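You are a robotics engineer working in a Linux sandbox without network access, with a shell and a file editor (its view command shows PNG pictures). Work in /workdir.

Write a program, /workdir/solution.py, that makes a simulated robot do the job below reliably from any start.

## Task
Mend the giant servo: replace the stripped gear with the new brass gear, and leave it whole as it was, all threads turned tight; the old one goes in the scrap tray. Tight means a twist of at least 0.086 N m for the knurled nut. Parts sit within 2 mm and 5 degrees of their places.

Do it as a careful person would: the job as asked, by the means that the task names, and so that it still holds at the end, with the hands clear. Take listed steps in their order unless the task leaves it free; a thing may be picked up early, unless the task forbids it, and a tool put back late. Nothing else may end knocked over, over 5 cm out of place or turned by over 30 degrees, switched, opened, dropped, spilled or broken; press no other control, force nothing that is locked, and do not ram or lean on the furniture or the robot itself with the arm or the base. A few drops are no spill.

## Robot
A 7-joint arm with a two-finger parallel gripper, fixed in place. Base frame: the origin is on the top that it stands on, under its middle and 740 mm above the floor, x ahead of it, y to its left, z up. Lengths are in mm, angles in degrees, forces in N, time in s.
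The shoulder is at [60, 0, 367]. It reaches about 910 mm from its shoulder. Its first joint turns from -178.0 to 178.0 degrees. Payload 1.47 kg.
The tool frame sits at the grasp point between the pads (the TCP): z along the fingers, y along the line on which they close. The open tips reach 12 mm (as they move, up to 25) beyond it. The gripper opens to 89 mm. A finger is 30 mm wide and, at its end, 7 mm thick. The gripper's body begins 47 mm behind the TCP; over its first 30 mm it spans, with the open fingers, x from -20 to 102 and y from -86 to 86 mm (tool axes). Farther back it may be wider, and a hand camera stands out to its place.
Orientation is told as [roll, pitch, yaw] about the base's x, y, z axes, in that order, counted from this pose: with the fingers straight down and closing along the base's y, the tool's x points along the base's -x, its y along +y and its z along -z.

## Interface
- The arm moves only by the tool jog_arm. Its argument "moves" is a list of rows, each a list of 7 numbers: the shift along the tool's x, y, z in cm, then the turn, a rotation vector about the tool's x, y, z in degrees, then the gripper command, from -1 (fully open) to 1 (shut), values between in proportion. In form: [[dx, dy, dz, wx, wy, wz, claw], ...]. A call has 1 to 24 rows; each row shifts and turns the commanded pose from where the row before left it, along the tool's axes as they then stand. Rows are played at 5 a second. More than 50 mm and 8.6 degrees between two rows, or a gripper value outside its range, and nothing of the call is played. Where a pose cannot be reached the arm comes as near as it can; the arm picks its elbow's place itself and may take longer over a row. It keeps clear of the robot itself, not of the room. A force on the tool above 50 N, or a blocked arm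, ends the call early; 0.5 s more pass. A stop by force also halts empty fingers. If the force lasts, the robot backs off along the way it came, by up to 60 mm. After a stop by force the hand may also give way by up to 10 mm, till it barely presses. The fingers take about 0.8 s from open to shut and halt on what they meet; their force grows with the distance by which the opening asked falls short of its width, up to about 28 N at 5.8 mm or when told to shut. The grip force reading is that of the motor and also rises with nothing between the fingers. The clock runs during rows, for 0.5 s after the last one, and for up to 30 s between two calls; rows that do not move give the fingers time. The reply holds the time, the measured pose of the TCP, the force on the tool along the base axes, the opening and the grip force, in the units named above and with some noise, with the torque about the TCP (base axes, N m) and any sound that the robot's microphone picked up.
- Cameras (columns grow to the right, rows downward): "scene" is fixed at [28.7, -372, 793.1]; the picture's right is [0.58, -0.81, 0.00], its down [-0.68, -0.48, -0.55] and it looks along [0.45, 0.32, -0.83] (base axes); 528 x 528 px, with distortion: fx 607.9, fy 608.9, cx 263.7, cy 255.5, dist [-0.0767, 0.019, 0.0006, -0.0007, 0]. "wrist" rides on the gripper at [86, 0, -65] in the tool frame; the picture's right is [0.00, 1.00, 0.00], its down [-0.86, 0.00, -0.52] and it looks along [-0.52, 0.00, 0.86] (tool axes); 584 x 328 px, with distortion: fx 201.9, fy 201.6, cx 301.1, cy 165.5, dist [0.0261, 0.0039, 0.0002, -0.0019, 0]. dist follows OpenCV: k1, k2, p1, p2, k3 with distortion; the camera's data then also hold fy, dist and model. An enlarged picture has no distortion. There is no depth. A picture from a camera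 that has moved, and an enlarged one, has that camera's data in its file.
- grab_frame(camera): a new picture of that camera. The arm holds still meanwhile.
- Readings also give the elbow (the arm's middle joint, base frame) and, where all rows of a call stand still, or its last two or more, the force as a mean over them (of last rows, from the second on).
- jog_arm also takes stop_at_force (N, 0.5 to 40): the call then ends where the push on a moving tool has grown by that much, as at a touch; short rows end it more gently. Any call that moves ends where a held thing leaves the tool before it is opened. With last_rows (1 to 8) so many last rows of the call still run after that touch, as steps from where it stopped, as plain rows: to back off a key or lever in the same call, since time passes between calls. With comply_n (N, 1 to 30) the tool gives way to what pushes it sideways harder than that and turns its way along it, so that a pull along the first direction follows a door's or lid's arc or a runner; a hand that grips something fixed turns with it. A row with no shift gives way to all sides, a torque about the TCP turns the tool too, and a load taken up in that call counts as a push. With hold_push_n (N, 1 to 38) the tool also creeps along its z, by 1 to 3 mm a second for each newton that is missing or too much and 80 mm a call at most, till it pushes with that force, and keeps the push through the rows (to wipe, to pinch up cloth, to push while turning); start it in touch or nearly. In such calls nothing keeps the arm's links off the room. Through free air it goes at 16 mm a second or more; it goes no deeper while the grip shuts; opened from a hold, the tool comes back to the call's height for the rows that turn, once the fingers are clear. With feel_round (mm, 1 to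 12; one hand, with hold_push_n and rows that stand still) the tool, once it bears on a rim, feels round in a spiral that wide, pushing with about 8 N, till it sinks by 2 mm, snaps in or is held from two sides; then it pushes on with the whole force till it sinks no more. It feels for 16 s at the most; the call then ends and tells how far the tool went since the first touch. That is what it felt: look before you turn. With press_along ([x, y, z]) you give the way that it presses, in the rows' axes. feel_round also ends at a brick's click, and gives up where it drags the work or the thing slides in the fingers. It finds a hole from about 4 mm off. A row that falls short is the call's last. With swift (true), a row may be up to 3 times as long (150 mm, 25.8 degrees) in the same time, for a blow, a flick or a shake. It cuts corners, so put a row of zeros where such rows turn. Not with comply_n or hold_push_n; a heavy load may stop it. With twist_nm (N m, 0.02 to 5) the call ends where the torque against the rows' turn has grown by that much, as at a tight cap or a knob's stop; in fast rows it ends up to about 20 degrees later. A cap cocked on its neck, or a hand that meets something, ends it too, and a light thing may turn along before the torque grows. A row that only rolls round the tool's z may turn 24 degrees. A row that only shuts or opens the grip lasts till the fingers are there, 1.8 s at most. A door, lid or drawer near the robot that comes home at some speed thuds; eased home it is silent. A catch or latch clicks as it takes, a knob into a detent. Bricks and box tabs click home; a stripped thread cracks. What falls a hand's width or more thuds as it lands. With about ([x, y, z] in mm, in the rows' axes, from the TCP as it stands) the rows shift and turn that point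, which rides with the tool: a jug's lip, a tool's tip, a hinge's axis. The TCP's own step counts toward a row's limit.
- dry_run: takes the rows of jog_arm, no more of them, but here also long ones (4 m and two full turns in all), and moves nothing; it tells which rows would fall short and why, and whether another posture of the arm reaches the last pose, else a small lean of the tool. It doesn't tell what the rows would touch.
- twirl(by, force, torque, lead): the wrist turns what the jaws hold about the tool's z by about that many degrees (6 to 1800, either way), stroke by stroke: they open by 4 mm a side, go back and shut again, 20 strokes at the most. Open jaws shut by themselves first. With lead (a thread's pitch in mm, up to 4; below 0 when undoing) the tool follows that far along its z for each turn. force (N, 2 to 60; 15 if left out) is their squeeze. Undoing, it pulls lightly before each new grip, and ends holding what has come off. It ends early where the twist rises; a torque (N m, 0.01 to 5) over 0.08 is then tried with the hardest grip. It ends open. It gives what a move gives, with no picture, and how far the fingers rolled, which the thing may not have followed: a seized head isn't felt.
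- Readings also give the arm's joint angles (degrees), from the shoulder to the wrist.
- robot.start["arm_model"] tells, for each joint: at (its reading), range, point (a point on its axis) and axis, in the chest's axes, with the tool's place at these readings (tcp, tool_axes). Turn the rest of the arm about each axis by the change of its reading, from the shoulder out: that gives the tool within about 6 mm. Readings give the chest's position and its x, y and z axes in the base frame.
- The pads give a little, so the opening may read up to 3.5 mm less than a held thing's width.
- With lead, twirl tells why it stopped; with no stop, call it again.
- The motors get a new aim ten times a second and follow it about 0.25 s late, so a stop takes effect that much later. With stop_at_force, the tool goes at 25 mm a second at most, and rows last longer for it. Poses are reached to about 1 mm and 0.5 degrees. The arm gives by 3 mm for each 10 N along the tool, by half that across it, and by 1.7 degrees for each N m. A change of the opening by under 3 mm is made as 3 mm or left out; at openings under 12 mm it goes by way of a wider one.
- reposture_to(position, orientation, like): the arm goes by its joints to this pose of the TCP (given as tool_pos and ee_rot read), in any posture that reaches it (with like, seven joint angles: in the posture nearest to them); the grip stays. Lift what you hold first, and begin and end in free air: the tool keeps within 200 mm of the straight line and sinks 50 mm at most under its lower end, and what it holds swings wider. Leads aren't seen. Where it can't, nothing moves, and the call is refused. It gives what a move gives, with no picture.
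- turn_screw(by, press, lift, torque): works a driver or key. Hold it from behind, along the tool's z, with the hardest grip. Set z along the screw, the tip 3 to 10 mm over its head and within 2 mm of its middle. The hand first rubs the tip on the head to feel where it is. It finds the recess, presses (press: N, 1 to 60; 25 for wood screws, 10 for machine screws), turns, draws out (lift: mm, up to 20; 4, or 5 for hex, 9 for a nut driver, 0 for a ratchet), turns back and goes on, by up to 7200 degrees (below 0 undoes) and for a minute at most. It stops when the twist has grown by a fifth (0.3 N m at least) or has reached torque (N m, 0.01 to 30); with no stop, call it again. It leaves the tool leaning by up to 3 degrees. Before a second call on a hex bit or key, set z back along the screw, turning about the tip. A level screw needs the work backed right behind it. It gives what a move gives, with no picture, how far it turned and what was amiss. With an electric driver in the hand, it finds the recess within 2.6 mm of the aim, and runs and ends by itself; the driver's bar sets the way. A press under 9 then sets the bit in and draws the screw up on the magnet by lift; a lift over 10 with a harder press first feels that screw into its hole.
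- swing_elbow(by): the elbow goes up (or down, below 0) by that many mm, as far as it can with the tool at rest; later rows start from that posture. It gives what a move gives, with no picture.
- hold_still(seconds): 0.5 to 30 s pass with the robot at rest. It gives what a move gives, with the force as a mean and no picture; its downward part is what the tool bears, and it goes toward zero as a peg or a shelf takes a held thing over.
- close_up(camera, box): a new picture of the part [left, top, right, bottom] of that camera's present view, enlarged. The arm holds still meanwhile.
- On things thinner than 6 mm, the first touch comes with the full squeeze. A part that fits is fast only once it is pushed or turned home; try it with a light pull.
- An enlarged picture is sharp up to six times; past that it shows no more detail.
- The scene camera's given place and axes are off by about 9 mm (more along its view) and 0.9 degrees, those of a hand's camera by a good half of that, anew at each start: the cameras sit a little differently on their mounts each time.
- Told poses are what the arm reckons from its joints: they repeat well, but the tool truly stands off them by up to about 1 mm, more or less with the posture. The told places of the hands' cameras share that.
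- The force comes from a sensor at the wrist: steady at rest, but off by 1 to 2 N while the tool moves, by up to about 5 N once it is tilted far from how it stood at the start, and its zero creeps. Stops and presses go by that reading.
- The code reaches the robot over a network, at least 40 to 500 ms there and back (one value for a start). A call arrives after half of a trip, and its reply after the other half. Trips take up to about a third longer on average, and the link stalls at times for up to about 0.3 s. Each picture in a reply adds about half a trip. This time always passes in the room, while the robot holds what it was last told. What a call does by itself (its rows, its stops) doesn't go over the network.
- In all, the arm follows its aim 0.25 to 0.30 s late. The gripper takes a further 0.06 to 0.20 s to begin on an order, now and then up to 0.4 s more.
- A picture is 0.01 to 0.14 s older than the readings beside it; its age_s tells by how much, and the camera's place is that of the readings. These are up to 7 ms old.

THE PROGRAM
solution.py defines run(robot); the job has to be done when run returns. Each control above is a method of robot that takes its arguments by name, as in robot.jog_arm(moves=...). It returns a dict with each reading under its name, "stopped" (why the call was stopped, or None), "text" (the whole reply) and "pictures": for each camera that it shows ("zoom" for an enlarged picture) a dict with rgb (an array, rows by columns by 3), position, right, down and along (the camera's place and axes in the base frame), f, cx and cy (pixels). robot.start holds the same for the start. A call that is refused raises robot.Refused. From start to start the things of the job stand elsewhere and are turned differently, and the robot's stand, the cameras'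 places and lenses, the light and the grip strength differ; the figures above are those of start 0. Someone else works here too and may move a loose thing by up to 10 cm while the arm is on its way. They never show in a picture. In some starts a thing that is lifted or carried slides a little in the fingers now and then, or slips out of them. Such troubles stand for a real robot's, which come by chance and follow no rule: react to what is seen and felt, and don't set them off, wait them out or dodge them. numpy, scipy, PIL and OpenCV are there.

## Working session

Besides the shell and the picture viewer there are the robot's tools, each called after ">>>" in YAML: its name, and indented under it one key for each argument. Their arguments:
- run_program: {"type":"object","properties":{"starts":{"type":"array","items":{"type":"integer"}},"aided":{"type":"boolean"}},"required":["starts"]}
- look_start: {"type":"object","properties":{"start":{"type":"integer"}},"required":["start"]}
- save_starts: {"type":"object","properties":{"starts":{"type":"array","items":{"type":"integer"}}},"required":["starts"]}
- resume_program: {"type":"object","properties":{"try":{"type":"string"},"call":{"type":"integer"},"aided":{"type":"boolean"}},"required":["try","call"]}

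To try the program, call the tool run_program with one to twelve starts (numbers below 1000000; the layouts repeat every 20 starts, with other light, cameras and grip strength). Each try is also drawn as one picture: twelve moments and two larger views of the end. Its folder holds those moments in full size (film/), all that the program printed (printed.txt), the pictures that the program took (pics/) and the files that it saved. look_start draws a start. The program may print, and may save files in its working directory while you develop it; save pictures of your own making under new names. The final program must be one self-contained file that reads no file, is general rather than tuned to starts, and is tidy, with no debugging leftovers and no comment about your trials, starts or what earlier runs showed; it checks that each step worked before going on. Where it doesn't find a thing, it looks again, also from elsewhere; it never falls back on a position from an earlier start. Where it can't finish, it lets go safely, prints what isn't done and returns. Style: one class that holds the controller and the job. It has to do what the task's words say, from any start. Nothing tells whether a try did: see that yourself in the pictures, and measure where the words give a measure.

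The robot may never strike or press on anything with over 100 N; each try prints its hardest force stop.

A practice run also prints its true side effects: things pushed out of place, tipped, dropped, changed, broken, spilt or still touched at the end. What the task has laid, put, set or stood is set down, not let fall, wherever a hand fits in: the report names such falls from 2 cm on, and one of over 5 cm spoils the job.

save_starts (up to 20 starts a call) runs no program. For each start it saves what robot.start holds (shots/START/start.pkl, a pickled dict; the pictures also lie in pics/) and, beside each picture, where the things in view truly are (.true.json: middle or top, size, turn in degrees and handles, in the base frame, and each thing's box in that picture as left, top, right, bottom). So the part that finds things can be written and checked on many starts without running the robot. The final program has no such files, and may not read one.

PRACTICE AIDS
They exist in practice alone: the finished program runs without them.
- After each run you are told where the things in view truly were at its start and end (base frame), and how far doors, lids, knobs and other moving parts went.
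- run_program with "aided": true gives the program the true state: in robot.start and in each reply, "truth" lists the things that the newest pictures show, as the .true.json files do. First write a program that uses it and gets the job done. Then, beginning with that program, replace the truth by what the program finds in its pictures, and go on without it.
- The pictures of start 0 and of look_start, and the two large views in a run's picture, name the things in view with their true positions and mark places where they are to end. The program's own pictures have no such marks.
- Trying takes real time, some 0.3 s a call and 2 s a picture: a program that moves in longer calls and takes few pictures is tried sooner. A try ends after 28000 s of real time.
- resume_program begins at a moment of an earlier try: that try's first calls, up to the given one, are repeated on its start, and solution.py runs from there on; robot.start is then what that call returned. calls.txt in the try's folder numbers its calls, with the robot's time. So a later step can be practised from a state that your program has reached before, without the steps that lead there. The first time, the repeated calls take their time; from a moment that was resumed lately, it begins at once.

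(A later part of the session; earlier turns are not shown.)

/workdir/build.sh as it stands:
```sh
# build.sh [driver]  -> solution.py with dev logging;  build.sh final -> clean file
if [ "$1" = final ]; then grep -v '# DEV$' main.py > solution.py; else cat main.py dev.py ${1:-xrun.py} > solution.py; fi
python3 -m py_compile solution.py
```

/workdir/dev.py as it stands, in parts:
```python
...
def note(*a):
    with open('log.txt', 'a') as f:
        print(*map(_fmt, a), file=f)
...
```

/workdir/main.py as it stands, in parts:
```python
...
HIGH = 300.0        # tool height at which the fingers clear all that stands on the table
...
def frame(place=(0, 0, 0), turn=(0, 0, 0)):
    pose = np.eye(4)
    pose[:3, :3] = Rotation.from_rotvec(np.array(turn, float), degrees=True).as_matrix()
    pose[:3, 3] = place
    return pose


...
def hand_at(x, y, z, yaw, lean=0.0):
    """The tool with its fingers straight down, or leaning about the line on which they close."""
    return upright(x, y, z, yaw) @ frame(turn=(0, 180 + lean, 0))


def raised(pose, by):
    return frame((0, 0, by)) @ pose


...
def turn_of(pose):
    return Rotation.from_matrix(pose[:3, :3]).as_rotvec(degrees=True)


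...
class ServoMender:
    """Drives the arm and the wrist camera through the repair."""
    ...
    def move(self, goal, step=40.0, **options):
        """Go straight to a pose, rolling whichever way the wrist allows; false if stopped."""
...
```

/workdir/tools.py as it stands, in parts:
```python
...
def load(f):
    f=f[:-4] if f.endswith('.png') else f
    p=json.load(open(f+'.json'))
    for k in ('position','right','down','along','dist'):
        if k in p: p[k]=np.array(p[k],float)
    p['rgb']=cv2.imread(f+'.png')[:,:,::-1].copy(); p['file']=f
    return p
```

>>> run_program:
  starts: [100,101,102,103,104,105,106,107,108,109,110,111]

```text
start 100: the program ran to its end; ended at 695 s after 403 calls; force stops 0; side effects: none; picture: runs/039_start100/film.png
truly, at the start (base frame, mm): brass gear middle [246.0, -122.0, 16.0], turned 138.0 degrees; round servo horn middle [414.0, -52.0, 78.0], turned 0.0 degrees; gear cover middle [430.0, -52.0, 60.0], turned 0.0 degrees; knurled nut middle [414.0, -52.0, 87.0], turned 0.0 degrees; scrap tray top [325.0, 40.0, 4.0], turned 178.0 degrees; leaflet middle [427.0, 229.0, 133.0], turned 6.0 degrees; scrap tray middle [325.0, 40.0, 13.0], turned 178.0 degrees; small battery light middle [730.0, -32.0, 50.0], turned 98.0 degrees; pin board middle [241.0, -141.0, 9.0], turned -29.0 degrees
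truly, at the end (base frame, mm): round servo horn middle [414.0, -52.0, 78.0], turned 0.0 degrees; gear cover middle [430.0, -52.0, 60.0], turned 0.0 degrees; knurled nut middle [414.0, -52.0, 87.0], turned -9.0 degrees; stripped gear middle [323.0, 29.0, 12.0], turned -104.0 degrees; scrap tray top [325.0, 40.0, 4.0], turned 178.0 degrees; scrap tray middle [325.0, 40.0, 13.0], turned 178.0 degrees; leaflet middle [427.0, 229.0, 133.0], turned 6.0 degrees; pin board middle [241.0, -141.0, 9.0], turned -29.0 degrees; small battery light middle [730.0, -32.0, 50.0], turned 98.0 degrees
The servo is mended.

start 101: the program ran to its end; ended at 769 s after 401 calls; force stops 0; side effects: none; picture: runs/039_start101/film.png
truly, at the start (base frame, mm): brass gear middle [507.0, -7.0, 8.0], turned 156.0 degrees; round servo horn middle [464.0, -102.0, 78.0], turned 0.0 degrees; gear cover middle [480.0, -102.0, 60.0], turned 0.0 degrees; knurled nut middle [464.0, -102.0, 87.0], turned 0.0 degrees; scrap tray top [480.0, 98.0, 4.0], turned 0.0 degrees; pin board middle [270.0, -92.0, 9.0], turned 0.0 degrees
truly, at the end (base frame, mm): round servo horn middle [464.0, -103.0, 78.0], turned 0.0 degrees; gear cover middle [480.0, -102.0, 60.0], turned 0.0 degrees; knurled nut middle [464.0, -102.0, 87.0], turned 23.0 degrees; stripped gear middle [476.0, 87.0, 12.0], turned -105.0 degrees; scrap tray top [480.0, 98.0, 4.0], turned 0.0 degrees; scrap tray middle [480.0, 98.0, 13.0], turned 0.0 degrees; leaflet middle [560.0, 270.0, 133.0], turned -3.0 degrees; pin board middle [270.0, -92.0, 9.0], turned 0.0 degrees; small battery light middle [780.0, -82.0, 50.0], turned 98.0 degrees
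The servo is mended.

start 102: the program ran to its end; ended at 634 s after 398 calls; force stops 0; side effects: none; picture: runs/039_start102/film.png
truly, at the start (base frame, mm): brass gear middle [235.0, 342.0, 8.0], turned 104.0 degrees; round servo horn middle [400.0, 397.0, 78.0], turned 45.0 degrees; gear cover middle [412.0, 409.0, 60.0], turned 45.0 degrees; knurled nut middle [400.0, 397.0, 87.0], turned 45.0 degrees; scrap tray top [369.0, 502.0, 4.0], turned 62.0 degrees; pin board middle [256.0, 267.0, 9.0], turned 45.0 degrees; scrap tray middle [369.0, 502.0, 13.0], turned 62.0 degrees; leaflet middle [196.0, 646.0, 133.0], turned 61.0 degrees
truly, at the end (base frame, mm): round servo horn middle [400.0, 398.0, 78.0], turned 44.0 degrees; gear cover middle [412.0, 409.0, 60.0], turned 45.0 degrees; knurled nut middle [400.0, 397.0, 87.0], turned -64.0 degrees; stripped gear middle [375.0, 501.0, 12.0], turned 0.0 degrees; scrap tray top [369.0, 502.0, 4.0], turned 62.0 degrees; scrap tray middle [369.0, 502.0, 13.0], turned 62.0 degrees; leaflet middle [196.0, 646.0, 133.0], turned 61.0 degrees; small battery light middle [610.0, 635.0, 50.0], turned 143.0 degrees; pin board middle [256.0, 267.0, 9.0], turned 45.0 degrees
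The servo is mended.

start 103: the program ran to its end; ended at 699 s after 427 calls; force stops 0; side effects: none; picture: runs/039_start103/film.png
truly, at the start (base frame, mm): brass gear middle [345.0, -299.0, 8.0], turned -89.0 degrees; round servo horn middle [414.0, -152.0, 78.0], turned 0.0 degrees; gear cover middle [430.0, -152.0, 60.0], turned 0.0 degrees; knurled nut middle [414.0, -152.0, 87.0], turned 0.0 degrees; scrap tray top [430.0, 48.0, 4.0], turned 0.0 degrees; scrap tray middle [430.0, 48.0, 13.0], turned 0.0 degrees; leaflet middle [390.0, 217.0, 133.0], turned -1.0 degrees; pin board middle [220.0, -142.0, 9.0], turned 0.0 degrees; small battery light middle [730.0, -132.0, 50.0], turned 98.0 degrees
truly, at the end (base frame, mm): round servo horn middle [414.0, -152.0, 78.0], turned -1.0 degrees; gear cover middle [430.0, -152.0, 60.0], turned 0.0 degrees; knurled nut middle [414.0, -152.0, 87.0], turned 113.0 degrees; stripped gear middle [427.0, 39.0, 12.0], turned -105.0 degrees; scrap tray top [430.0, 48.0, 4.0], turned 0.0 degrees; scrap tray middle [430.0, 48.0, 13.0], turned 0.0 degrees; leaflet middle [390.0, 217.0, 133.0], turned -1.0 degrees; pin board middle [220.0, -142.0, 9.0], turned 0.0 degrees; small battery light middle [730.0, -132.0, 50.0], turned 98.0 degrees
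Setback: the output gear is not where it was seen.
The servo is mended.

start 104: the program ran to its end; ended at 625 s after 359 calls; force stops 0; side effects: none; picture: runs/039_start104/film.png
truly, at the start (base frame, mm): brass gear middle [234.0, -74.0, 8.0], turned 33.0 degrees; round servo horn middle [414.0, -2.0, 78.0], turned 0.0 degrees; gear cover middle [430.0, -2.0, 60.0], turned 0.0 degrees; knurled nut middle [414.0, -2.0, 87.0], turned 0.0 degrees; scrap tray top [430.0, 198.0, 4.0], turned 0.0 degrees; small battery light middle [730.0, 18.0, 50.0], turned 98.0 degrees; scrap tray middle [430.0, 198.0, 13.0], turned 0.0 degrees; pin board middle [220.0, 8.0, 9.0], turned 0.0 degrees
truly, at the end (base frame, mm): motor gear middle [446.0, -2.0, 54.0], turned 0.0 degrees; brass gear middle [161.0, -134.0, 8.0], turned 32.0 degrees; output gear middle [539.0, 34.0, 16.0], turned 2.0 degrees; round servo horn middle [515.0, 92.0, 4.0], turned 0.0 degrees; gear cover middle [549.0, -51.0, 14.0], turned -1.0 degrees; knurled nut middle [323.0, 118.0, 6.0], turned -114.0 degrees; stripped gear middle [428.0, 189.0, 12.0], turned -90.0 degrees; scrap tray top [430.0, 198.0, 4.0], turned 0.0 degrees; pin board middle [220.0, 8.0, 9.0], turned 0.0 degrees
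Setback: the brass gear is not where it was seen.
Setback: the brass gear could not be gripped.
Setback: the brass gear could not be gripped.
Setback: the brass gear could not be gripped.
Setback: the brass gear could not be gripped.
Setback: the brass gear could not be gripped.
Setback: the brass gear could not be gripped.
Setback: the brass gear could not be gripped.
Setback: the brass gear could not be gripped.
Setback: the brass gear could not be gripped.
Stopped: a step failed again and again. Not done: fit the brass gear, fit the output gear, fit the gear cover, fit the horn, fit the knurled nut, see that the stripped gear is in the scrap tray, leave the gear cover latched.

start 105: the program ran to its end; ended at 943 s after 548 calls; force stops 0; side effects: none; picture: runs/039_start105/film.png
truly, at the start (base frame, mm): brass gear middle [495.0, -21.0, 8.0], turned -89.0 degrees; round servo horn middle [414.0, -102.0, 78.0], turned 0.0 degrees; gear cover middle [430.0, -102.0, 60.0], turned 0.0 degrees; knurled nut middle [414.0, -102.0, 87.0], turned 0.0 degrees; scrap tray top [430.0, 98.0, 4.0], turned 0.0 degrees; leaflet middle [417.0, 261.0, 133.0], turned -1.0 degrees; scrap tray middle [430.0, 98.0, 13.0], turned 0.0 degrees; small battery light middle [730.0, -82.0, 50.0], turned 98.0 degrees; pin board middle [220.0, -92.0, 9.0], turned 0.0 degrees
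truly, at the end (base frame, mm): round servo horn middle [414.0, -103.0, 78.0], turned 0.0 degrees; gear cover middle [430.0, -102.0, 60.0], turned 0.0 degrees; knurled nut middle [414.0, -102.0, 87.0], turned 26.0 degrees; stripped gear middle [427.0, 90.0, 12.0], turned -90.0 degrees; scrap tray top [430.0, 98.0, 4.0], turned 0.0 degrees; scrap tray middle [430.0, 98.0, 13.0], turned 0.0 degrees; leaflet middle [417.0, 261.0, 133.0], turned -1.0 degrees; pin board middle [220.0, -92.0, 9.0], turned 0.0 degrees; small battery light middle [730.0, -82.0, 50.0], turned 98.0 degrees
Setback: the knurled nut slipped out of the fingers.
The servo is mended.

start 106: the program ran to its end; ended at 748 s after 467 calls; force stops 0; side effects: none; picture: runs/039_start106/film.png
truly, at the start (base frame, mm): brass gear middle [569.0, -91.0, 8.0], turned -110.0 degrees; round servo horn middle [614.0, 48.0, 78.0], turned 0.0 degrees; gear cover middle [630.0, 48.0, 60.0], turned 0.0 degrees; knurled nut middle [614.0, 48.0, 87.0], turned 0.0 degrees; scrap tray top [630.0, 248.0, 4.0], turned 0.0 degrees; leaflet middle [603.0, 414.0, 133.0], turned 2.0 degrees; scrap tray middle [630.0, 248.0, 13.0], turned 0.0 degrees; pin board middle [420.0, 58.0, 9.0], turned 0.0 degrees
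truly, at the end (base frame, mm): round servo horn middle [614.0, 48.0, 78.0], turned 0.0 degrees; gear cover middle [630.0, 48.0, 60.0], turned 0.0 degrees; knurled nut middle [614.0, 48.0, 87.0], turned 22.0 degrees; stripped gear middle [631.0, 240.0, 12.0], turned -74.0 degrees; scrap tray top [630.0, 248.0, 4.0], turned 0.0 degrees; scrap tray middle [630.0, 248.0, 13.0], turned 0.0 degrees; leaflet middle [603.0, 414.0, 133.0], turned 2.0 degrees; pin board middle [420.0, 59.0, 9.0], turned 0.0 degrees; small battery light middle [930.0, 68.0, 50.0], turned 98.0 degrees
Setback: the knurled nut slipped out of the fingers.
The servo is mended.

start 107: the program ran to its end; ended at 983 s after 504 calls; force stops 0; side effects: none; picture: runs/039_start107/film.png
truly, at the start (base frame, mm): brass gear middle [556.0, 78.0, 8.0], turned -132.0 degrees; round servo horn middle [414.0, -52.0, 78.0], turned 0.0 degrees; gear cover middle [430.0, -52.0, 60.0], turned 0.0 degrees; knurled nut middle [414.0, -52.0, 87.0], turned 0.0 degrees; scrap tray top [430.0, 148.0, 4.0], turned 0.0 degrees; scrap tray middle [430.0, 148.0, 13.0], turned 0.0 degrees; leaflet middle [422.0, 319.0, 133.0], turned 3.0 degrees; small battery light middle [730.0, -32.0, 50.0], turned 98.0 degrees; pin board middle [220.0, -42.0, 9.0], turned 0.0 degrees
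truly, at the end (base frame, mm): round servo horn middle [414.0, -52.0, 78.0], turned 0.0 degrees; gear cover middle [430.0, -52.0, 60.0], turned 0.0 degrees; knurled nut middle [414.0, -52.0, 87.0], turned -132.0 degrees; stripped gear middle [427.0, 139.0, 12.0], turned -90.0 degrees; scrap tray top [430.0, 148.0, 4.0], turned 0.0 degrees; scrap tray middle [430.0, 148.0, 13.0], turned 0.0 degrees; leaflet middle [422.0, 319.0, 133.0], turned 3.0 degrees; pin board middle [220.0, -42.0, 9.0], turned 0.0 degrees; small battery light middle [730.0, -32.0, 50.0], turned 98.0 degrees
Setback: the knurled nut slipped out of the fingers.
Setback: the gear cover slipped out of the fingers.
Setback: the gear cover slipped out of the fingers.
The servo is mended.

start 108: the program ran to its end; ended at 641 s after 407 calls; force stops 0; side effects: none; picture: runs/039_start108/film.png
truly, at the start (base frame, mm): brass gear middle [267.0, -202.0, 16.0], turned 47.0 degrees; round servo horn middle [464.0, -152.0, 78.0], turned 0.0 degrees; gear cover middle [480.0, -152.0, 60.0], turned 0.0 degrees; knurled nut middle [464.0, -152.0, 87.0], turned 0.0 degrees; scrap tray top [385.0, -59.0, 4.0], turned -177.0 degrees; leaflet middle [443.0, 150.0, 133.0], turned -9.0 degrees; scrap tray middle [385.0, -59.0, 13.0], turned -177.0 degrees; pin board middle [242.0, -185.0, 9.0], turned 3.0 degrees
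truly, at the end (base frame, mm): round servo horn middle [464.0, -152.0, 78.0], turned 0.0 degrees; gear cover middle [480.0, -152.0, 60.0], turned 0.0 degrees; knurled nut middle [464.0, -152.0, 87.0], turned 6.0 degrees; stripped gear middle [381.0, -62.0, 12.0], turned -120.0 degrees; scrap tray top [385.0, -59.0, 4.0], turned -177.0 degrees; scrap tray middle [385.0, -59.0, 13.0], turned -177.0 degrees; leaflet middle [443.0, 150.0, 133.0], turned -9.0 degrees; pin board middle [242.0, -185.0, 9.0], turned 3.0 degrees; small battery light middle [780.0, -132.0, 50.0], turned 98.0 degrees
The servo is mended.

start 109: the program ran to its end; ended at 682 s after 408 calls; force stops 0; side effects: none; picture: runs/039_start109/film.png
truly, at the start (base frame, mm): brass gear middle [475.0, -26.0, 8.0], turned 154.0 degrees; round servo horn middle [414.0, -152.0, 78.0], turned 0.0 degrees; gear cover middle [430.0, -152.0, 60.0], turned 0.0 degrees; knurled nut middle [414.0, -152.0, 87.0], turned 0.0 degrees; scrap tray top [430.0, 48.0, 4.0], turned 0.0 degrees; leaflet middle [418.0, 221.0, 133.0], turned -3.0 degrees; scrap tray middle [430.0, 48.0, 13.0], turned 0.0 degrees; pin board middle [220.0, -142.0, 9.0], turned 0.0 degrees
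truly, at the end (base frame, mm): round servo horn middle [414.0, -152.0, 78.0], turned 0.0 degrees; gear cover middle [430.0, -152.0, 60.0], turned 0.0 degrees; knurled nut middle [414.0, -152.0, 87.0], turned -19.0 degrees; stripped gear middle [425.0, 38.0, 12.0], turned -105.0 degrees; scrap tray top [430.0, 48.0, 4.0], turned 0.0 degrees; scrap tray middle [430.0, 48.0, 13.0], turned 0.0 degrees; leaflet middle [418.0, 221.0, 133.0], turned -3.0 degrees; pin board middle [220.0, -142.0, 9.0], turned 0.0 degrees; small battery light middle [730.0, -132.0, 50.0], turned 98.0 degrees
The servo is mended.

start 110: the program ran to its end; ended at 651 s after 407 calls; force stops 0; side effects: none; picture: runs/039_start110/film.png
truly, at the start (base frame, mm): brass gear middle [357.0, -148.0, 8.0], turned -98.0 degrees; round servo horn middle [514.0, -52.0, 78.0], turned 0.0 degrees; gear cover middle [530.0, -52.0, 60.0], turned 0.0 degrees; knurled nut middle [514.0, -52.0, 87.0], turned 0.0 degrees; scrap tray top [530.0, 148.0, 4.0], turned 0.0 degrees; leaflet middle [531.0, 320.0, 133.0], turned 3.0 degrees; scrap tray middle [530.0, 148.0, 13.0], turned 0.0 degrees; pin board middle [320.0, -42.0, 9.0], turned 0.0 degrees
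truly, at the end (base frame, mm): round servo horn middle [514.0, -51.0, 78.0], turned -1.0 degrees; gear cover middle [530.0, -52.0, 60.0], turned 0.0 degrees; knurled nut middle [514.0, -52.0, 87.0], turned 158.0 degrees; stripped gear middle [529.0, 140.0, 12.0], turned -75.0 degrees; scrap tray top [530.0, 148.0, 4.0], turned 0.0 degrees; scrap tray middle [530.0, 148.0, 13.0], turned 0.0 degrees; leaflet middle [531.0, 320.0, 133.0], turned 3.0 degrees; pin board middle [320.0, -42.0, 9.0], turned 0.0 degrees; small battery light middle [830.0, -32.0, 50.0], turned 98.0 degrees
The servo is mended.

start 111: the program ran to its end; ended at 1200 s after 614 calls; force stops 0; side effects: none; picture: runs/039_start111/film.png
truly, at the start (base frame, mm): brass gear middle [456.0, -125.0, 8.0], turned 158.0 degrees; round servo horn middle [414.0, -52.0, 78.0], turned 0.0 degrees; gear cover middle [430.0, -52.0, 60.0], turned 0.0 degrees; knurled nut middle [414.0, -52.0, 87.0], turned 0.0 degrees; scrap tray top [430.0, 148.0, 4.0], turned 0.0 degrees; scrap tray middle [430.0, 148.0, 13.0], turned 0.0 degrees; small battery light middle [730.0, -32.0, 50.0], turned 98.0 degrees; pin board middle [220.0, -42.0, 9.0], turned 0.0 degrees; leaflet middle [455.0, 333.0, 133.0], turned -1.0 degrees
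truly, at the end (base frame, mm): round servo horn middle [414.0, -52.0, 78.0], turned 0.0 degrees; gear cover middle [430.0, -52.0, 60.0], turned 0.0 degrees; knurled nut middle [414.0, -52.0, 87.0], turned -62.0 degrees; stripped gear middle [428.0, 142.0, 12.0], turned -90.0 degrees; scrap tray top [430.0, 148.0, 4.0], turned 0.0 degrees; scrap tray middle [430.0, 148.0, 13.0], turned 0.0 degrees; leaflet middle [455.0, 333.0, 133.0], turned -1.0 degrees; pin board middle [220.0, -42.0, 9.0], turned 0.0 degrees; small battery light middle [730.0, -32.0, 50.0], turned 98.0 degrees
Setback: the brass gear slipped out of the fingers.
Setback: the output gear is not where it was seen.
Setback: the gear cover slipped out of the fingers.
The servo is mended.
```

```bash
cd /workdir; ls runs/039_start104 | head; tail -90 runs/039_start104/calls.txt | cut -c1-260 | head -70
```

```text
calls.txt
film
film.png
pics
printed.txt
solution.py
270 471.8 s close_up
271 476.8 s jog_arm
272 477.1 s close_up
273 477.5 s grab_frame
274 478.9 s jog_arm
275 480.1 s jog_arm
276 480.4 s close_up
277 481.5 s jog_arm
278 487.1 s jog_arm
279 490.2 s jog_arm
280 491.8 s jog_arm
281 493.1 s jog_arm
282 494.1 s jog_arm
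283 495.3 s swing_elbow
284 497.3 s jog_arm
285 499.4 s jog_arm
286 501.9 s reposture_to
287 504.6 s jog_arm
288 506.5 s jog_arm
289 506.8 s close_up
290 510.4 s jog_arm
291 510.6 s close_up
292 511.1 s grab_frame
293 512.8 s jog_arm
294 514.3 s jog_arm
295 514.6 s close_up
296 516.2 s jog_arm
297 521.8 s jog_arm
298 524.7 s jog_arm
299 526.1 s jog_arm
300 527.7 s jog_arm
301 528.6 s jog_arm
302 529.9 s swing_elbow
303 531.9 s jog_arm
304 534.0 s jog_arm
305 536.7 s reposture_to
306 539.5 s jog_arm
307 541.6 s jog_arm
308 541.8 s close_up
309 546.9 s jog_arm
310 547.1 s close_up
311 547.6 s grab_frame
312 550.0 s jog_arm
313 551.2 s jog_arm
314 551.4 s close_up
315 552.5 s jog_arm
316 553.5 s jog_arm
317 554.5 s jog_arm
318 555.9 s jog_arm
319 557.2 s jog_arm
320 558.2 s jog_arm
321 559.4 s swing_elbow
322 561.4 s jog_arm
323 563.6 s jog_arm
324 566.4 s reposture_to
325 569.3 s jog_arm
326 571.6 s jog_arm
327 571.8 s close_up
328 577.0 s jog_arm
329 577.2 s close_up
330 577.6 s grab_frame
331 581.6 s jog_arm
332 582.6 s jog_arm
333 582.8 s close_up
334 584.0 s jog_arm
335 584.9 s jog_arm
336 585.9 s jog_arm
337 587.3 s jog_arm
338 588.7 s jog_arm
339 589.6 s jog_arm
```

View /workdir/runs/039_start104/film.png

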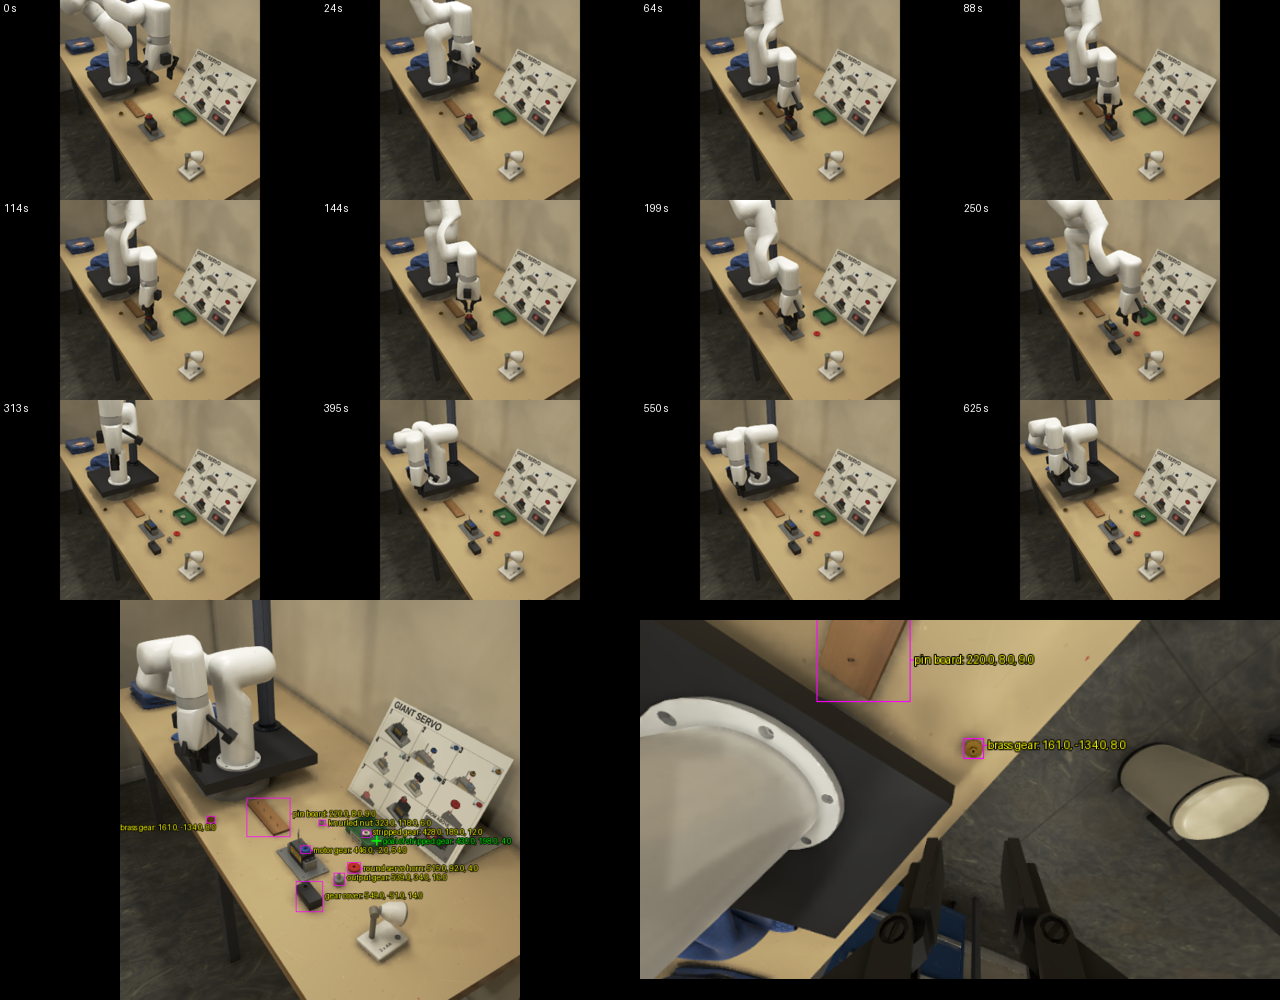

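```bash
cd /workdir && bash build.sh
```

```text
(no output)
```

>>> run_program:
  starts: [104,111,107,105]
  aided: true

```text
start 104: the program ran to its end; ended at 763 s after 439 calls; force stops 0; side effects: none; picture: runs/040_start104/film.png
truly, at the start (base frame, mm): brass gear middle [234.0, -74.0, 8.0], turned 33.0 degrees; round servo horn middle [414.0, -2.0, 78.0], turned 0.0 degrees; gear cover middle [430.0, -2.0, 60.0], turned 0.0 degrees; knurled nut middle [414.0, -2.0, 87.0], turned 0.0 degrees; scrap tray top [430.0, 198.0, 4.0], turned 0.0 degrees; small battery light middle [730.0, 18.0, 50.0], turned 98.0 degrees; scrap tray middle [430.0, 198.0, 13.0], turned 0.0 degrees; pin board middle [220.0, 8.0, 9.0], turned 0.0 degrees
truly, at the end (base frame, mm): round servo horn middle [414.0, -2.0, 78.0], turned 0.0 degrees; gear cover middle [430.0, -2.0, 60.0], turned 0.0 degrees; knurled nut middle [414.0, -2.0, 87.0], turned -23.0 degrees; stripped gear middle [427.0, 190.0, 12.0], turned -90.0 degrees; scrap tray top [430.0, 198.0, 4.0], turned 0.0 degrees; scrap tray middle [430.0, 198.0, 13.0], turned 0.0 degrees; leaflet middle [431.0, 370.0, 133.0], turned 1.0 degrees; pin board middle [220.0, 8.0, 9.0], turned 0.0 degrees; small battery light middle [730.0, 18.0, 50.0], turned 98.0 degrees
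Setback: the gear cover did not snap home.
The servo is mended.

start 111: the program ran to its end; ended at 675 s after 414 calls; force stops 0; side effects: none; picture: runs/040_start111/film.png
truly, at the start (base frame, mm): brass gear middle [456.0, -125.0, 8.0], turned 158.0 degrees; round servo horn middle [414.0, -52.0, 78.0], turned 0.0 degrees; gear cover middle [430.0, -52.0, 60.0], turned 0.0 degrees; knurled nut middle [414.0, -52.0, 87.0], turned 0.0 degrees; scrap tray top [430.0, 148.0, 4.0], turned 0.0 degrees; scrap tray middle [430.0, 148.0, 13.0], turned 0.0 degrees; small battery light middle [730.0, -32.0, 50.0], turned 98.0 degrees; pin board middle [220.0, -42.0, 9.0], turned 0.0 degrees; leaflet middle [455.0, 333.0, 133.0], turned -1.0 degrees
truly, at the end (base frame, mm): round servo horn middle [414.0, -52.0, 78.0], turned 1.0 degrees; gear cover middle [430.0, -52.0, 60.0], turned 0.0 degrees; knurled nut middle [414.0, -52.0, 87.0], turned -8.0 degrees; stripped gear middle [428.0, 142.0, 12.0], turned -90.0 degrees; scrap tray top [430.0, 148.0, 4.0], turned 0.0 degrees; scrap tray middle [430.0, 148.0, 13.0], turned 0.0 degrees; leaflet middle [455.0, 333.0, 133.0], turned -1.0 degrees; pin board middle [220.0, -42.0, 9.0], turned 0.0 degrees; small battery light middle [730.0, -32.0, 50.0], turned 98.0 degrees
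Setback: the knurled nut could not be gripped.
The servo is mended.

start 107: the program ran to its end; ended at 1248 s after 634 calls; force stops 0; side effects: none; picture: runs/040_start107/film.png
truly, at the start (base frame, mm): brass gear middle [556.0, 78.0, 8.0], turned -132.0 degrees; round servo horn middle [414.0, -52.0, 78.0], turned 0.0 degrees; gear cover middle [430.0, -52.0, 60.0], turned 0.0 degrees; knurled nut middle [414.0, -52.0, 87.0], turned 0.0 degrees; scrap tray top [430.0, 148.0, 4.0], turned 0.0 degrees; scrap tray middle [430.0, 148.0, 13.0], turned 0.0 degrees; leaflet middle [422.0, 319.0, 133.0], turned 3.0 degrees; small battery light middle [730.0, -32.0, 50.0], turned 98.0 degrees; pin board middle [220.0, -42.0, 9.0], turned 0.0 degrees
truly, at the end (base frame, mm): round servo horn middle [414.0, -52.0, 78.0], turned -1.0 degrees; gear cover middle [430.0, -52.0, 60.0], turned 0.0 degrees; knurled nut middle [414.0, -52.0, 87.0], turned 142.0 degrees; stripped gear middle [428.0, 138.0, 12.0], turned -90.0 degrees; scrap tray top [430.0, 148.0, 4.0], turned 0.0 degrees; scrap tray middle [430.0, 148.0, 13.0], turned 0.0 degrees; leaflet middle [422.0, 319.0, 133.0], turned 3.0 degrees; pin board middle [220.0, -42.0, 9.0], turned 0.0 degrees; small battery light middle [730.0, -32.0, 50.0], turned 98.0 degrees
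Setback: the knurled nut slipped out of the fingers.
Setback: the knurled nut slipped out of the fingers.
The servo is mended.

start 105: the program ran to its end; ended at 646 s after 404 calls; force stops 0; side effects: none; picture: runs/040_start105/film.png
truly, at the start (base frame, mm): brass gear middle [495.0, -21.0, 8.0], turned -89.0 degrees; round servo horn middle [414.0, -102.0, 78.0], turned 0.0 degrees; gear cover middle [430.0, -102.0, 60.0], turned 0.0 degrees; knurled nut middle [414.0, -102.0, 87.0], turned 0.0 degrees; scrap tray top [430.0, 98.0, 4.0], turned 0.0 degrees; leaflet middle [417.0, 261.0, 133.0], turned -1.0 degrees; scrap tray middle [430.0, 98.0, 13.0], turned 0.0 degrees; small battery light middle [730.0, -82.0, 50.0], turned 98.0 degrees; pin board middle [220.0, -92.0, 9.0], turned 0.0 degrees
truly, at the end (base frame, mm): round servo horn middle [414.0, -102.0, 78.0], turned -1.0 degrees; gear cover middle [430.0, -102.0, 60.0], turned 0.0 degrees; knurled nut middle [414.0, -102.0, 87.0], turned 116.0 degrees; stripped gear middle [428.0, 88.0, 12.0], turned -89.0 degrees; scrap tray top [430.0, 98.0, 4.0], turned 0.0 degrees; scrap tray middle [430.0, 98.0, 13.0], turned 0.0 degrees; leaflet middle [417.0, 261.0, 133.0], turned -1.0 degrees; pin board middle [220.0, -92.0, 9.0], turned 0.0 degrees; small battery light middle [730.0, -82.0, 50.0], turned 98.0 degrees
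The servo is mended.
```

```bash
cd /workdir && cat runs/039_start104/printed.txt | head -3; python3 - <<'E'
import json,glob,numpy as np
for f in sorted(glob.glob('runs/039_start104/pics/*.json'))[-62:]:
    d=json.load(open(f))
    p=np.array(d['position']); r=np.array(d['right']); dn=np.array(d['down']); a=np.array(d['along'])
    # tool axes
    y=r; x=-0.86*dn-0.52*a; z=-0.52*dn+0.86*a
    tcp=p-86*x+65*z
    print(f.split('/')[-1], np.round(tcp), 'r',round(np.hypot(*tcp[:2])), 'yaw',round(np.degrees(np.arctan2(-y[0],y[1]))), 'tilt', round(np.degrees(np.arccos(-z[2]/np.linalg.norm(z)))))
E
cat d2.py | head -60
```

```text
Setback: the brass gear is not where it was seen.
Setback: the brass gear could not be gripped.
Setback: the brass gear could not be gripped.
130_zoom.json [515.  94. 136.] r 524 yaw 179 tilt 0
138_zoom.json [431.  -1. 123.] r 431 yaw 180 tilt 0
139_zoom.json [431.  -1. 123.] r 431 yaw 180 tilt 0
146_zoom.json [431.  -2. 136.] r 431 yaw 179 tilt 0
148_wrist.json [598. -10. 136.] r 598 yaw 90 tilt 0
151_zoom.json [549. -51. 136.] r 552 yaw 179 tilt 0
159_zoom.json [415.  -2. 124.] r 415 yaw 180 tilt 0
160_zoom.json [415.  -2. 124.] r 415 yaw 180 tilt 0
166_zoom.json [415.  -2. 136.] r 415 yaw 179 tilt 0
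169_wrist.json [499.  34. 135.] r 500 yaw 180 tilt 0
171_zoom.json [539.  34. 136.] r 540 yaw 179 tilt 0
179_zoom.json [432.  -2. 124.] r 432 yaw 179 tilt 0
180_zoom.json [432.  -2. 125.] r 432 yaw 179 tilt 0
187_zoom.json [423.  -2. 136.] r 423 yaw 179 tilt 0
188_wrist.json [423.  -2. 136.] r 423 yaw 179 tilt 0
190_wrist.json [391. 201. 135.] r 440 yaw 179 tilt 0
192_zoom.json [428. 198. 136.] r 472 yaw 89 tilt 0
199_zoom.json [429. 191. 135.] r 470 yaw 90 tilt 0
201_zoom.json [428. 188. 136.] r 468 yaw 44 tilt 0
202_zoom.json [428. 188. 136.] r 468 yaw 44 tilt 0
204_zoom.json [235. -70. 137.] r 245 yaw -136 tilt 0
207_zoom.json [235. -73. 136.] r 246 yaw -136 tilt 0
208_wrist.json [235. -73. 136.] r 246 yaw -136 tilt 0
211_zoom.json [231. -81.  54.] r 245 yaw -114 tilt 0
219_zoom.json [234. -73. 136.] r 245 yaw -160 tilt 0
222_wrist.json [195. -74. 301.] r 208 yaw 180 tilt 0
231_zoom.json [ 163. -131.  154.] r 209 yaw 180 tilt 0
233_zoom.json [ 163. -133.  147.] r 211 yaw -146 tilt 0
234_wrist.json [ 163. -133.  147.] r 211 yaw -146 tilt 0
237_zoom.json [ 161. -142.  132.] r 215 yaw -91 tilt 0
252_zoom.json [ 163. -135.  147.] r 211 yaw -91 tilt 0
254_zoom.json [ 163. -136.  138.] r 212 yaw -164 tilt 1
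255_wrist.json [ 163. -136.  138.] r 212 yaw -164 tilt 1
258_zoom.json [ 159. -141.  132.] r 213 yaw -136 tilt 1
272_zoom.json [ 163. -134.  150.] r 211 yaw -95 tilt 0
274_zoom.json [ 162. -136.  148.] r 211 yaw -142 tilt 0
275_wrist.json [ 162. -136.  148.] r 211 yaw -142 tilt 0
279_zoom.json [ 158. -137.  138.] r 210 yaw -172 tilt 1
292_zoom.json [ 161. -134.  151.] r 210 yaw -173 tilt 0
295_zoom.json [ 162. -136.  140.] r 211 yaw -105 tilt 1
296_wrist.json [ 162. -136.  140.] r 211 yaw -105 tilt 1
299_zoom.json [ 158. -134.  129.] r 207 yaw -163 tilt 2
313_zoom.json [ 162. -135.  147.] r 211 yaw -163 tilt 0
315_zoom.json [ 165. -135.  138.] r 213 yaw -89 tilt 1
316_wrist.json [ 165. -135.  138.] r 213 yaw -89 tilt 1
319_zoom.json [ 162. -142.  132.] r 216 yaw -84 tilt 0
333_zoom.json [ 162. -134.  151.] r 210 yaw -85 tilt 0
335_zoom.json [ 161. -135.  148.] r 210 yaw -109 tilt 0
336_wrist.json [ 162. -135.  148.] r 210 yaw -109 tilt 0
339_zoom.json [ 161. -136.  139.] r 211 yaw -128 tilt 1
353_zoom.json [ 162. -133.  150.] r 210 yaw -174 tilt 0
355_zoom.json [ 166. -135.  137.] r 214 yaw -87 tilt 1
356_wrist.json [ 165. -135.  137.] r 214 yaw -87 tilt 1
360_zoom.json [ 160. -139.  131.] r 212 yaw -124 tilt 1
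373_zoom.json [ 161. -133.  151.] r 209 yaw -84 tilt 1
375_zoom.json [ 164. -136.  139.] r 213 yaw -168 tilt 1
376_wrist.json [ 164. -136.  139.] r 213 yaw -168 tilt 1
380_zoom.json [ 166. -140.  137.] r 217 yaw -72 tilt 0
393_zoom.json [ 165. -140.  297.] r 216 yaw -72 tilt 0
395_zoom.json [ 162. -133.  154.] r 210 yaw -152 tilt 0
396_wrist.json [ 161. -134.  154.] r 210 yaw -152 tilt 0
399_zoom.json [ 159. -138.  132.] r 210 yaw -144 tilt 1

TRUE = {'horn': 'round servo horn'}
def truth_of(m, part):
    return m.robot.truth.get(TRUE.get(part.name, part.name), {}).get('k')

def spill(m, part, rng, lean):
    hand, _ = m.free_spot(part, 0, m.survey)
    x, y = hand[:2, 3]
    yaw = np.degrees(np.arctan2(y, x)) - 80
    m.travel(hand_at(x, y, CRUISE, yaw))
    m.remember(part, m.tool @ m.held)
    m.part = None
    m.lean_to(lean)
    m.grip(70)
    m.rest()
    m.lean_to(0)

def run(robot):
    m = ServoMender(Spy(robot)); rng = np.random.default_rng(int(abs(m.tool[:3, 3]).sum() * 1000) + int(m.camera.light.sum()))
    m.get_bearings()
    for part in (NUT, HORN, COVER, OUTPUT, STRIPPED, BRASS):
        spills, passes = 0, 0
        for k in range(8):
            if m.reply['time'] > 1500: return
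            try:
                pose = m.find(part)
                note('FOUND', part.name, apply(pose, (part.grip[0], 0, part.height / 2)), tilt_of(pose), 'truth', truth_of(m, part))
                if tilt_of(pose) < 5 and (passes or spills > 2):
                    break
                m.pick(part, pose)
                if m.askew():
                    passes += 1
                    m.park(part)
                else:
                    spills += 1
                    spill(m, part, rng, rng.uniform(50, 80))
            except RuntimeError as e:
                note('SETBACK', e)
                if 'not found' in str(e): break
        note('RESULT', part.name, 'spills', spills, 'passes', passes, 'truth', truth_of(m, part))
    m.stand_clear()
```

```bash
cd /workdir && ls shots | tr '\n' ' '; python3 - <<'E'
import pickle,glob,json,numpy as np
for s in range(20):
    try: d=pickle.load(open(f'shots/{s}/start.pkl','rb'))
    except Exception as e: print(s,e); continue
    t=json.load(open(glob.glob(f'shots/{s}/pics/*scene*.true.json')[0])) if glob.glob(f'shots/{s}/pics/*scene*.true.json') else None
    b=[x for x in (t if isinstance(t,list) else t.get('things',[])) if 'brass' in x['name']] if t else []
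    print(s, d['chest position'], d['tool_pos'], [ (x.get('centre'), round(np.hypot(*x['centre'][:2]))) for x in b])
print(d['arm_model'])
E
```

```text
0 1 10 11 12 13 14 15 16 17 18 19 2 20 21 22 23 24 25 26 27 28 29 3 30 31 32 33 34 35 36 37 38 39 4 5 6 7 8 9 0 [-0.2, -0.0, 367.0] [399.8, -252.1, 338.6] [([246.0, -122.0, 16.0], 275)]
1 [-0.0, 0.1, 367.0] [364.4, -51.2, 383.1] [([507.0, -7.0, 8.0], 507)]
2 [0.1, 0.1, 366.9] [206.4, 442.9, 294.1] [([235.0, 342.0, 8.0], 415)]
3 [0.0, 0.2, 366.9] [385.9, -241.6, 318.7] [([345.0, -299.0, 8.0], 457)]
4 [-0.2, 0.2, 367.1] [458.8, -64.8, 348.2] [([234.0, -74.0, 8.0], 245)]
5 [0.1, 0.1, 367.2] [405.9, 179.9, 375.2] [([495.0, -21.0, 8.0], 495)]
6 [0.1, -0.1, 366.9] [439.2, -172.4, 335.5] [([569.0, -91.0, 8.0], 576)]
7 [0.2, 0.1, 367.0] [337.0, -251.4, 312.9] [([556.0, 78.0, 8.0], 561)]
8 [-0.1, 0.0, 366.9] [452.7, 95.6, 381.3] [([267.0, -202.0, 16.0], 335)]
9 [-0.2, -0.1, 367.1] [461.0, 38.2, 298.7] [([475.0, -26.0, 8.0], 476)]
10 [0.0, 0.1, 366.9] [449.8, -108.4, 325.1] [([357.0, -148.0, 8.0], 386)]
11 [-0.2, 0.0, 367.1] [456.5, 77.7, 363.2] [([456.0, -125.0, 8.0], 473)]
12 [0.1, 0.2, 367.1] [409.1, -215.3, 337.6] [([424.0, -286.0, 8.0], 511)]
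13 [0.1, -0.2, 367.0] [-238.7, -319.8, 328.3] [([-45.0, -590.0, 8.0], 592)]
14 [-0.1, -0.1, 367.0] [264.2, -258.4, 282.6] [([319.0, -353.0, 8.0], 476)]
15 [0.0, -0.0, 366.9] [402.9, -342.1, 322.8] [([394.0, -144.0, 8.0], 419)]
16 [0.0, -0.1, 367.0] [437.4, 10.8, 319.1] [([457.0, -111.0, 8.0], 470)]
17 [-0.1, -0.1, 366.9] [460.2, 49.6, 304.6] [([401.0, -116.0, 14.0], 417)]
18 [0.0, 0.2, 367.0] [362.8, -383.3, 341.1] [([541.0, -172.0, 14.0], 568)]
19 [-0.0, -0.0, 366.9] [461.9, -21.3, 279.5] [([379.0, -54.0, 8.0], 383)]
{'at': [77.56, -37.12, -72.1, 132.83, -38.94, 66.04, -152.23], 'range': [[-175.0, 175.0], [-116.0, 118.0], [-175.0, 175.0], [-3.0, 181.0], [-175.0, 175.0], [-95.0, 178.0], [-175.0, 175.0]], 'point': [[60.0, 0.0, 0.0], [60.0, 0.0, 0.0], [21.9, -172.7, 233.7], [73.5, -170.9, 243.4], [394.8, -56.7, 159.4], [394.8, -56.7, 159.4], [462.0, -21.3, 62.5]], 'axis': [[0.0, 0.0, 1.0], [-0.9765, 0.2154, 0.0], [-0.13, -0.5893, 0.7974], [-0.1367, 0.8072, 0.5743], [0.8086, 0.4258, -0.406], [-0.466, 0.8848, -0.0001], [0.0002, 0.0, -1.0]], 'slides': [False, False, False, False, False, False, False], 'tcp': [462.1, -21.3, -87.3], 'tool_axes': [[-1.0, -0.0001, -0.0002], [-0.0001, 1.0, 0.0], [0.0002, 0.0, -1.0]]}
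```

View /workdir/runs/039_start104/pics/222_wrist.png

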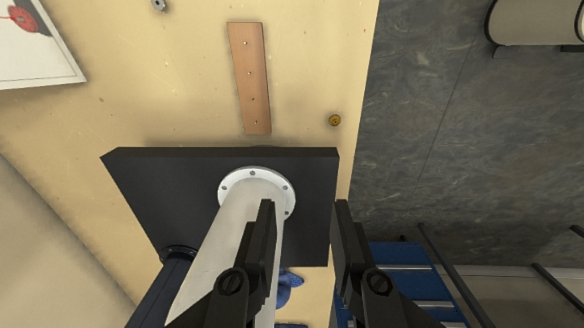

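```bash
cd /workdir && cat > r1.py <<'E'

def probe(m, goal):
    above = raised(goal, 200 - goal[2, 3])
    rows = []
    for a, b in ((m.tool, above), (above, goal)):
        c = inv(a) @ b
        rows.append([float(v) for v in (*(c[:3, 3] / 10), *turn_of(c), -1)])
    return m.robot.dry_run(moves=rows)

def run(robot):
    m = ServoMender(robot)
    m.move(hand_at(200, -130, HIGH, 180))
    first = True
    for (x, y) in ((161, -134), (190, -60), (220, 0)):
        for lean in (0, -28, 25, 45):
            out = []
            for yaw in range(-180, 180, 30):
                r = probe(m, hand_at(x, y, 10, yaw, lean) @ frame((0, 0, -19)))
                if first or (lean == 45 and yaw in (0, 90) and x == 161):
                    print({k: v for k, v in r.items() if k != 'pictures'}); first = False
                out.append(r['text'])
            note(x, y, lean); [note('   ', yaw, t[:260].replace('\n', ' | ')) for yaw, t in zip(range(-180, 180, 30), out)]
E
bash build.sh r1.py; python3 - <<'E'
import json,numpy as np,sys
sys.path.insert(0,'/workdir')
import importlib.util
src=open('/workdir/main.py').read(); g={}; exec(src,g)
from PIL import Image
d=json.load(open('/workdir/runs/039_start104/pics/222_wrist.json')); d['rgb']=np.array(Image.open('/workdir/runs/039_start104/pics/222_wrist.png').convert('RGB'))
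v=g['new_view'](d,np.eye(4))
for z in (60,70,80,90,100):
    print(z, np.round(g['on_level'](v,[(101,157),(118,147),(338,157),(335,147),(327,266),(256,200)],z)[:,:2]).tolist())
E
```

```text
60 [[114.0, 262.0], [133.0, 226.0], [112.0, -137.0], [131.0, -131.0], [-203.0, -137.0], [16.0, 16.0]]
70 [[120.0, 251.0], [137.0, 216.0], [117.0, -135.0], [136.0, -129.0], [-187.0, -135.0], [24.0, 13.0]]
80 [[125.0, 240.0], [142.0, 206.0], [123.0, -133.0], [141.0, -127.0], [-171.0, -133.0], [33.0, 10.0]]
90 [[130.0, 229.0], [147.0, 196.0], [128.0, -131.0], [146.0, -125.0], [-155.0, -131.0], [42.0, 7.0]]
100 [[136.0, 218.0], [152.0, 187.0], [134.0, -129.0], [151.0, -123.0], [-140.0, -129.0], [50.0, 4.0]]
```

>>> run_program:
  starts: [104]
  aided: true

```text
start 104: the program ran to its end; ended at 41 s after 145 calls; force stops 0; side effects: none; picture: runs/041_start104/film.png
truly, at the start (base frame, mm): brass gear middle [234.0, -74.0, 8.0], turned 33.0 degrees; round servo horn middle [414.0, -2.0, 78.0], turned 0.0 degrees; gear cover middle [430.0, -2.0, 60.0], turned 0.0 degrees; knurled nut middle [414.0, -2.0, 87.0], turned 0.0 degrees; scrap tray top [430.0, 198.0, 4.0], turned 0.0 degrees; small battery light middle [730.0, 18.0, 50.0], turned 98.0 degrees; scrap tray middle [430.0, 198.0, 13.0], turned 0.0 degrees; pin board middle [220.0, 8.0, 9.0], turned 0.0 degrees
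truly, at the end (base frame, mm): brass gear middle [234.0, -74.0, 8.0], turned 33.0 degrees; round servo horn middle [414.0, -2.0, 78.0], turned 0.0 degrees; gear cover middle [430.0, -2.0, 60.0], turned 0.0 degrees; knurled nut middle [414.0, -2.0, 87.0], turned 0.0 degrees; scrap tray top [430.0, 198.0, 4.0], turned 0.0 degrees; pin board middle [220.0, 8.0, 9.0], turned 0.0 degrees
: 0.0, 'tilt': 0, 'foot_top_z': [82.0, 93.0]}, {'name': 'scrap tray', 'top': [430.0, 198.0, 4.0], 'size': [104.0, 79.0], 'yaw': 0.0}, {'name': 'pin board', 'centre': [220.0, 8.0, 9.0], 'size': [170.0, 50.0, 17.0], 'yaw': 0.0, 'tilt': 0, 'foot_top_z': [0.0, 17.0]}]}
{'stopped': None, 'text': "would fall short: row 1 (row 1: the arm would meet the robot's body; short by 83.0 mm and 145.0 degrees; another posture of the arm reaches the last pose)", 'would fall short': "row 1 (row 1: the arm would meet the robot's body; short by 83.0 mm and 145.0 degrees; another posture of the arm reaches the last pose)", 'truth': [{'name': 'brass gear', 'centre': [234.0, -74.0, 8.0], 'size': [21.0, 20.0, 16.0], 'yaw': 33.0, 'tilt': 0, 'foot_top_z': [0.0, 16.0]}, {'name': 'round servo horn', 'centre': [414.0, -2.0, 78.0], 'size': [32.0, 32.0, 8.0], 'yaw': 0.0, 'tilt': 0, 'foot_top_z': [74.0, 82.0]}, {'name': 'gear cover', 'centre': [430.0, -2.0, 60.0], 'size': [64.0, 33.0, 27.0], 'yaw': 0.0, 'tilt': 0, 'foot_top_z': [46.0, 73.0]}, {'name': 'knurled nut', 'centre': [414.0, -2.0, 87.0], 'size': [16.0, 16.0, 11.0], 'yaw': 0.0, 'tilt': 0, 'foot_top_z': [82.0, 93.0]}, {'name': 'scrap tray', 'top': [430.0, 198.0, 4.0], 'size': [104.0, 79.0], 'yaw': 0.0}, {'name': 'pin board', 'centre': [220.0, 8.0, 9.0], 'size': [170.0, 50.0, 17.0], 'yaw': 0.0, 'tilt': 0, 'foot_top_z': [0.0, 17.0]}]}
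{'stopped': None, 'text': "would fall short: row 1, 2 (row 1: the arm would meet the robot's body; short by 81.0 mm and 74.0 degrees; no clear posture reaches the last pose from here)", 'would fall short': "row 1, 2 (row 1: the arm would meet the robot's body; short by 81.0 mm and 74.0 degrees; no clear posture reaches the last pose from here)", 'truth': [{'name': 'brass gear', 'centre': [234.0, -74.0, 8.0], 'size': [21.0, 20.0, 16.0], 'yaw': 33.0, 'tilt': 0, 'foot_top_z': [0.0, 16.0]}, {'name': 'round servo horn', 'centre': [414.0, -2.0, 78.0], 'size': [32.0, 32.0, 8.0], 'yaw': 0.0, 'tilt': 0, 'foot_top_z': [74.0, 82.0]}, {'name': 'gear cover', 'centre': [430.0, -2.0, 60.0], 'size': [64.0, 33.0, 27.0], 'yaw': 0.0, 'tilt': 0, 'foot_top_z': [46.0, 73.0]}, {'name': 'knurled nut', 'centre': [414.0, -2.0, 87.0], 'size': [16.0, 16.0, 11.0], 'yaw': 0.0, 'tilt': 0, 'foot_top_z': [82.0, 93.0]}, {'name': 'scrap tray', 'top': [430.0, 198.0, 4.0], 'size': [104.0, 79.0], 'yaw': 0.0}, {'name': 'pin board', 'centre': [220.0, 8.0, 9.0], 'size': [170.0, 50.0, 17.0], 'yaw': 0.0, 'tilt': 0, 'foot_top_z': [0.0, 17.0]}]}
```

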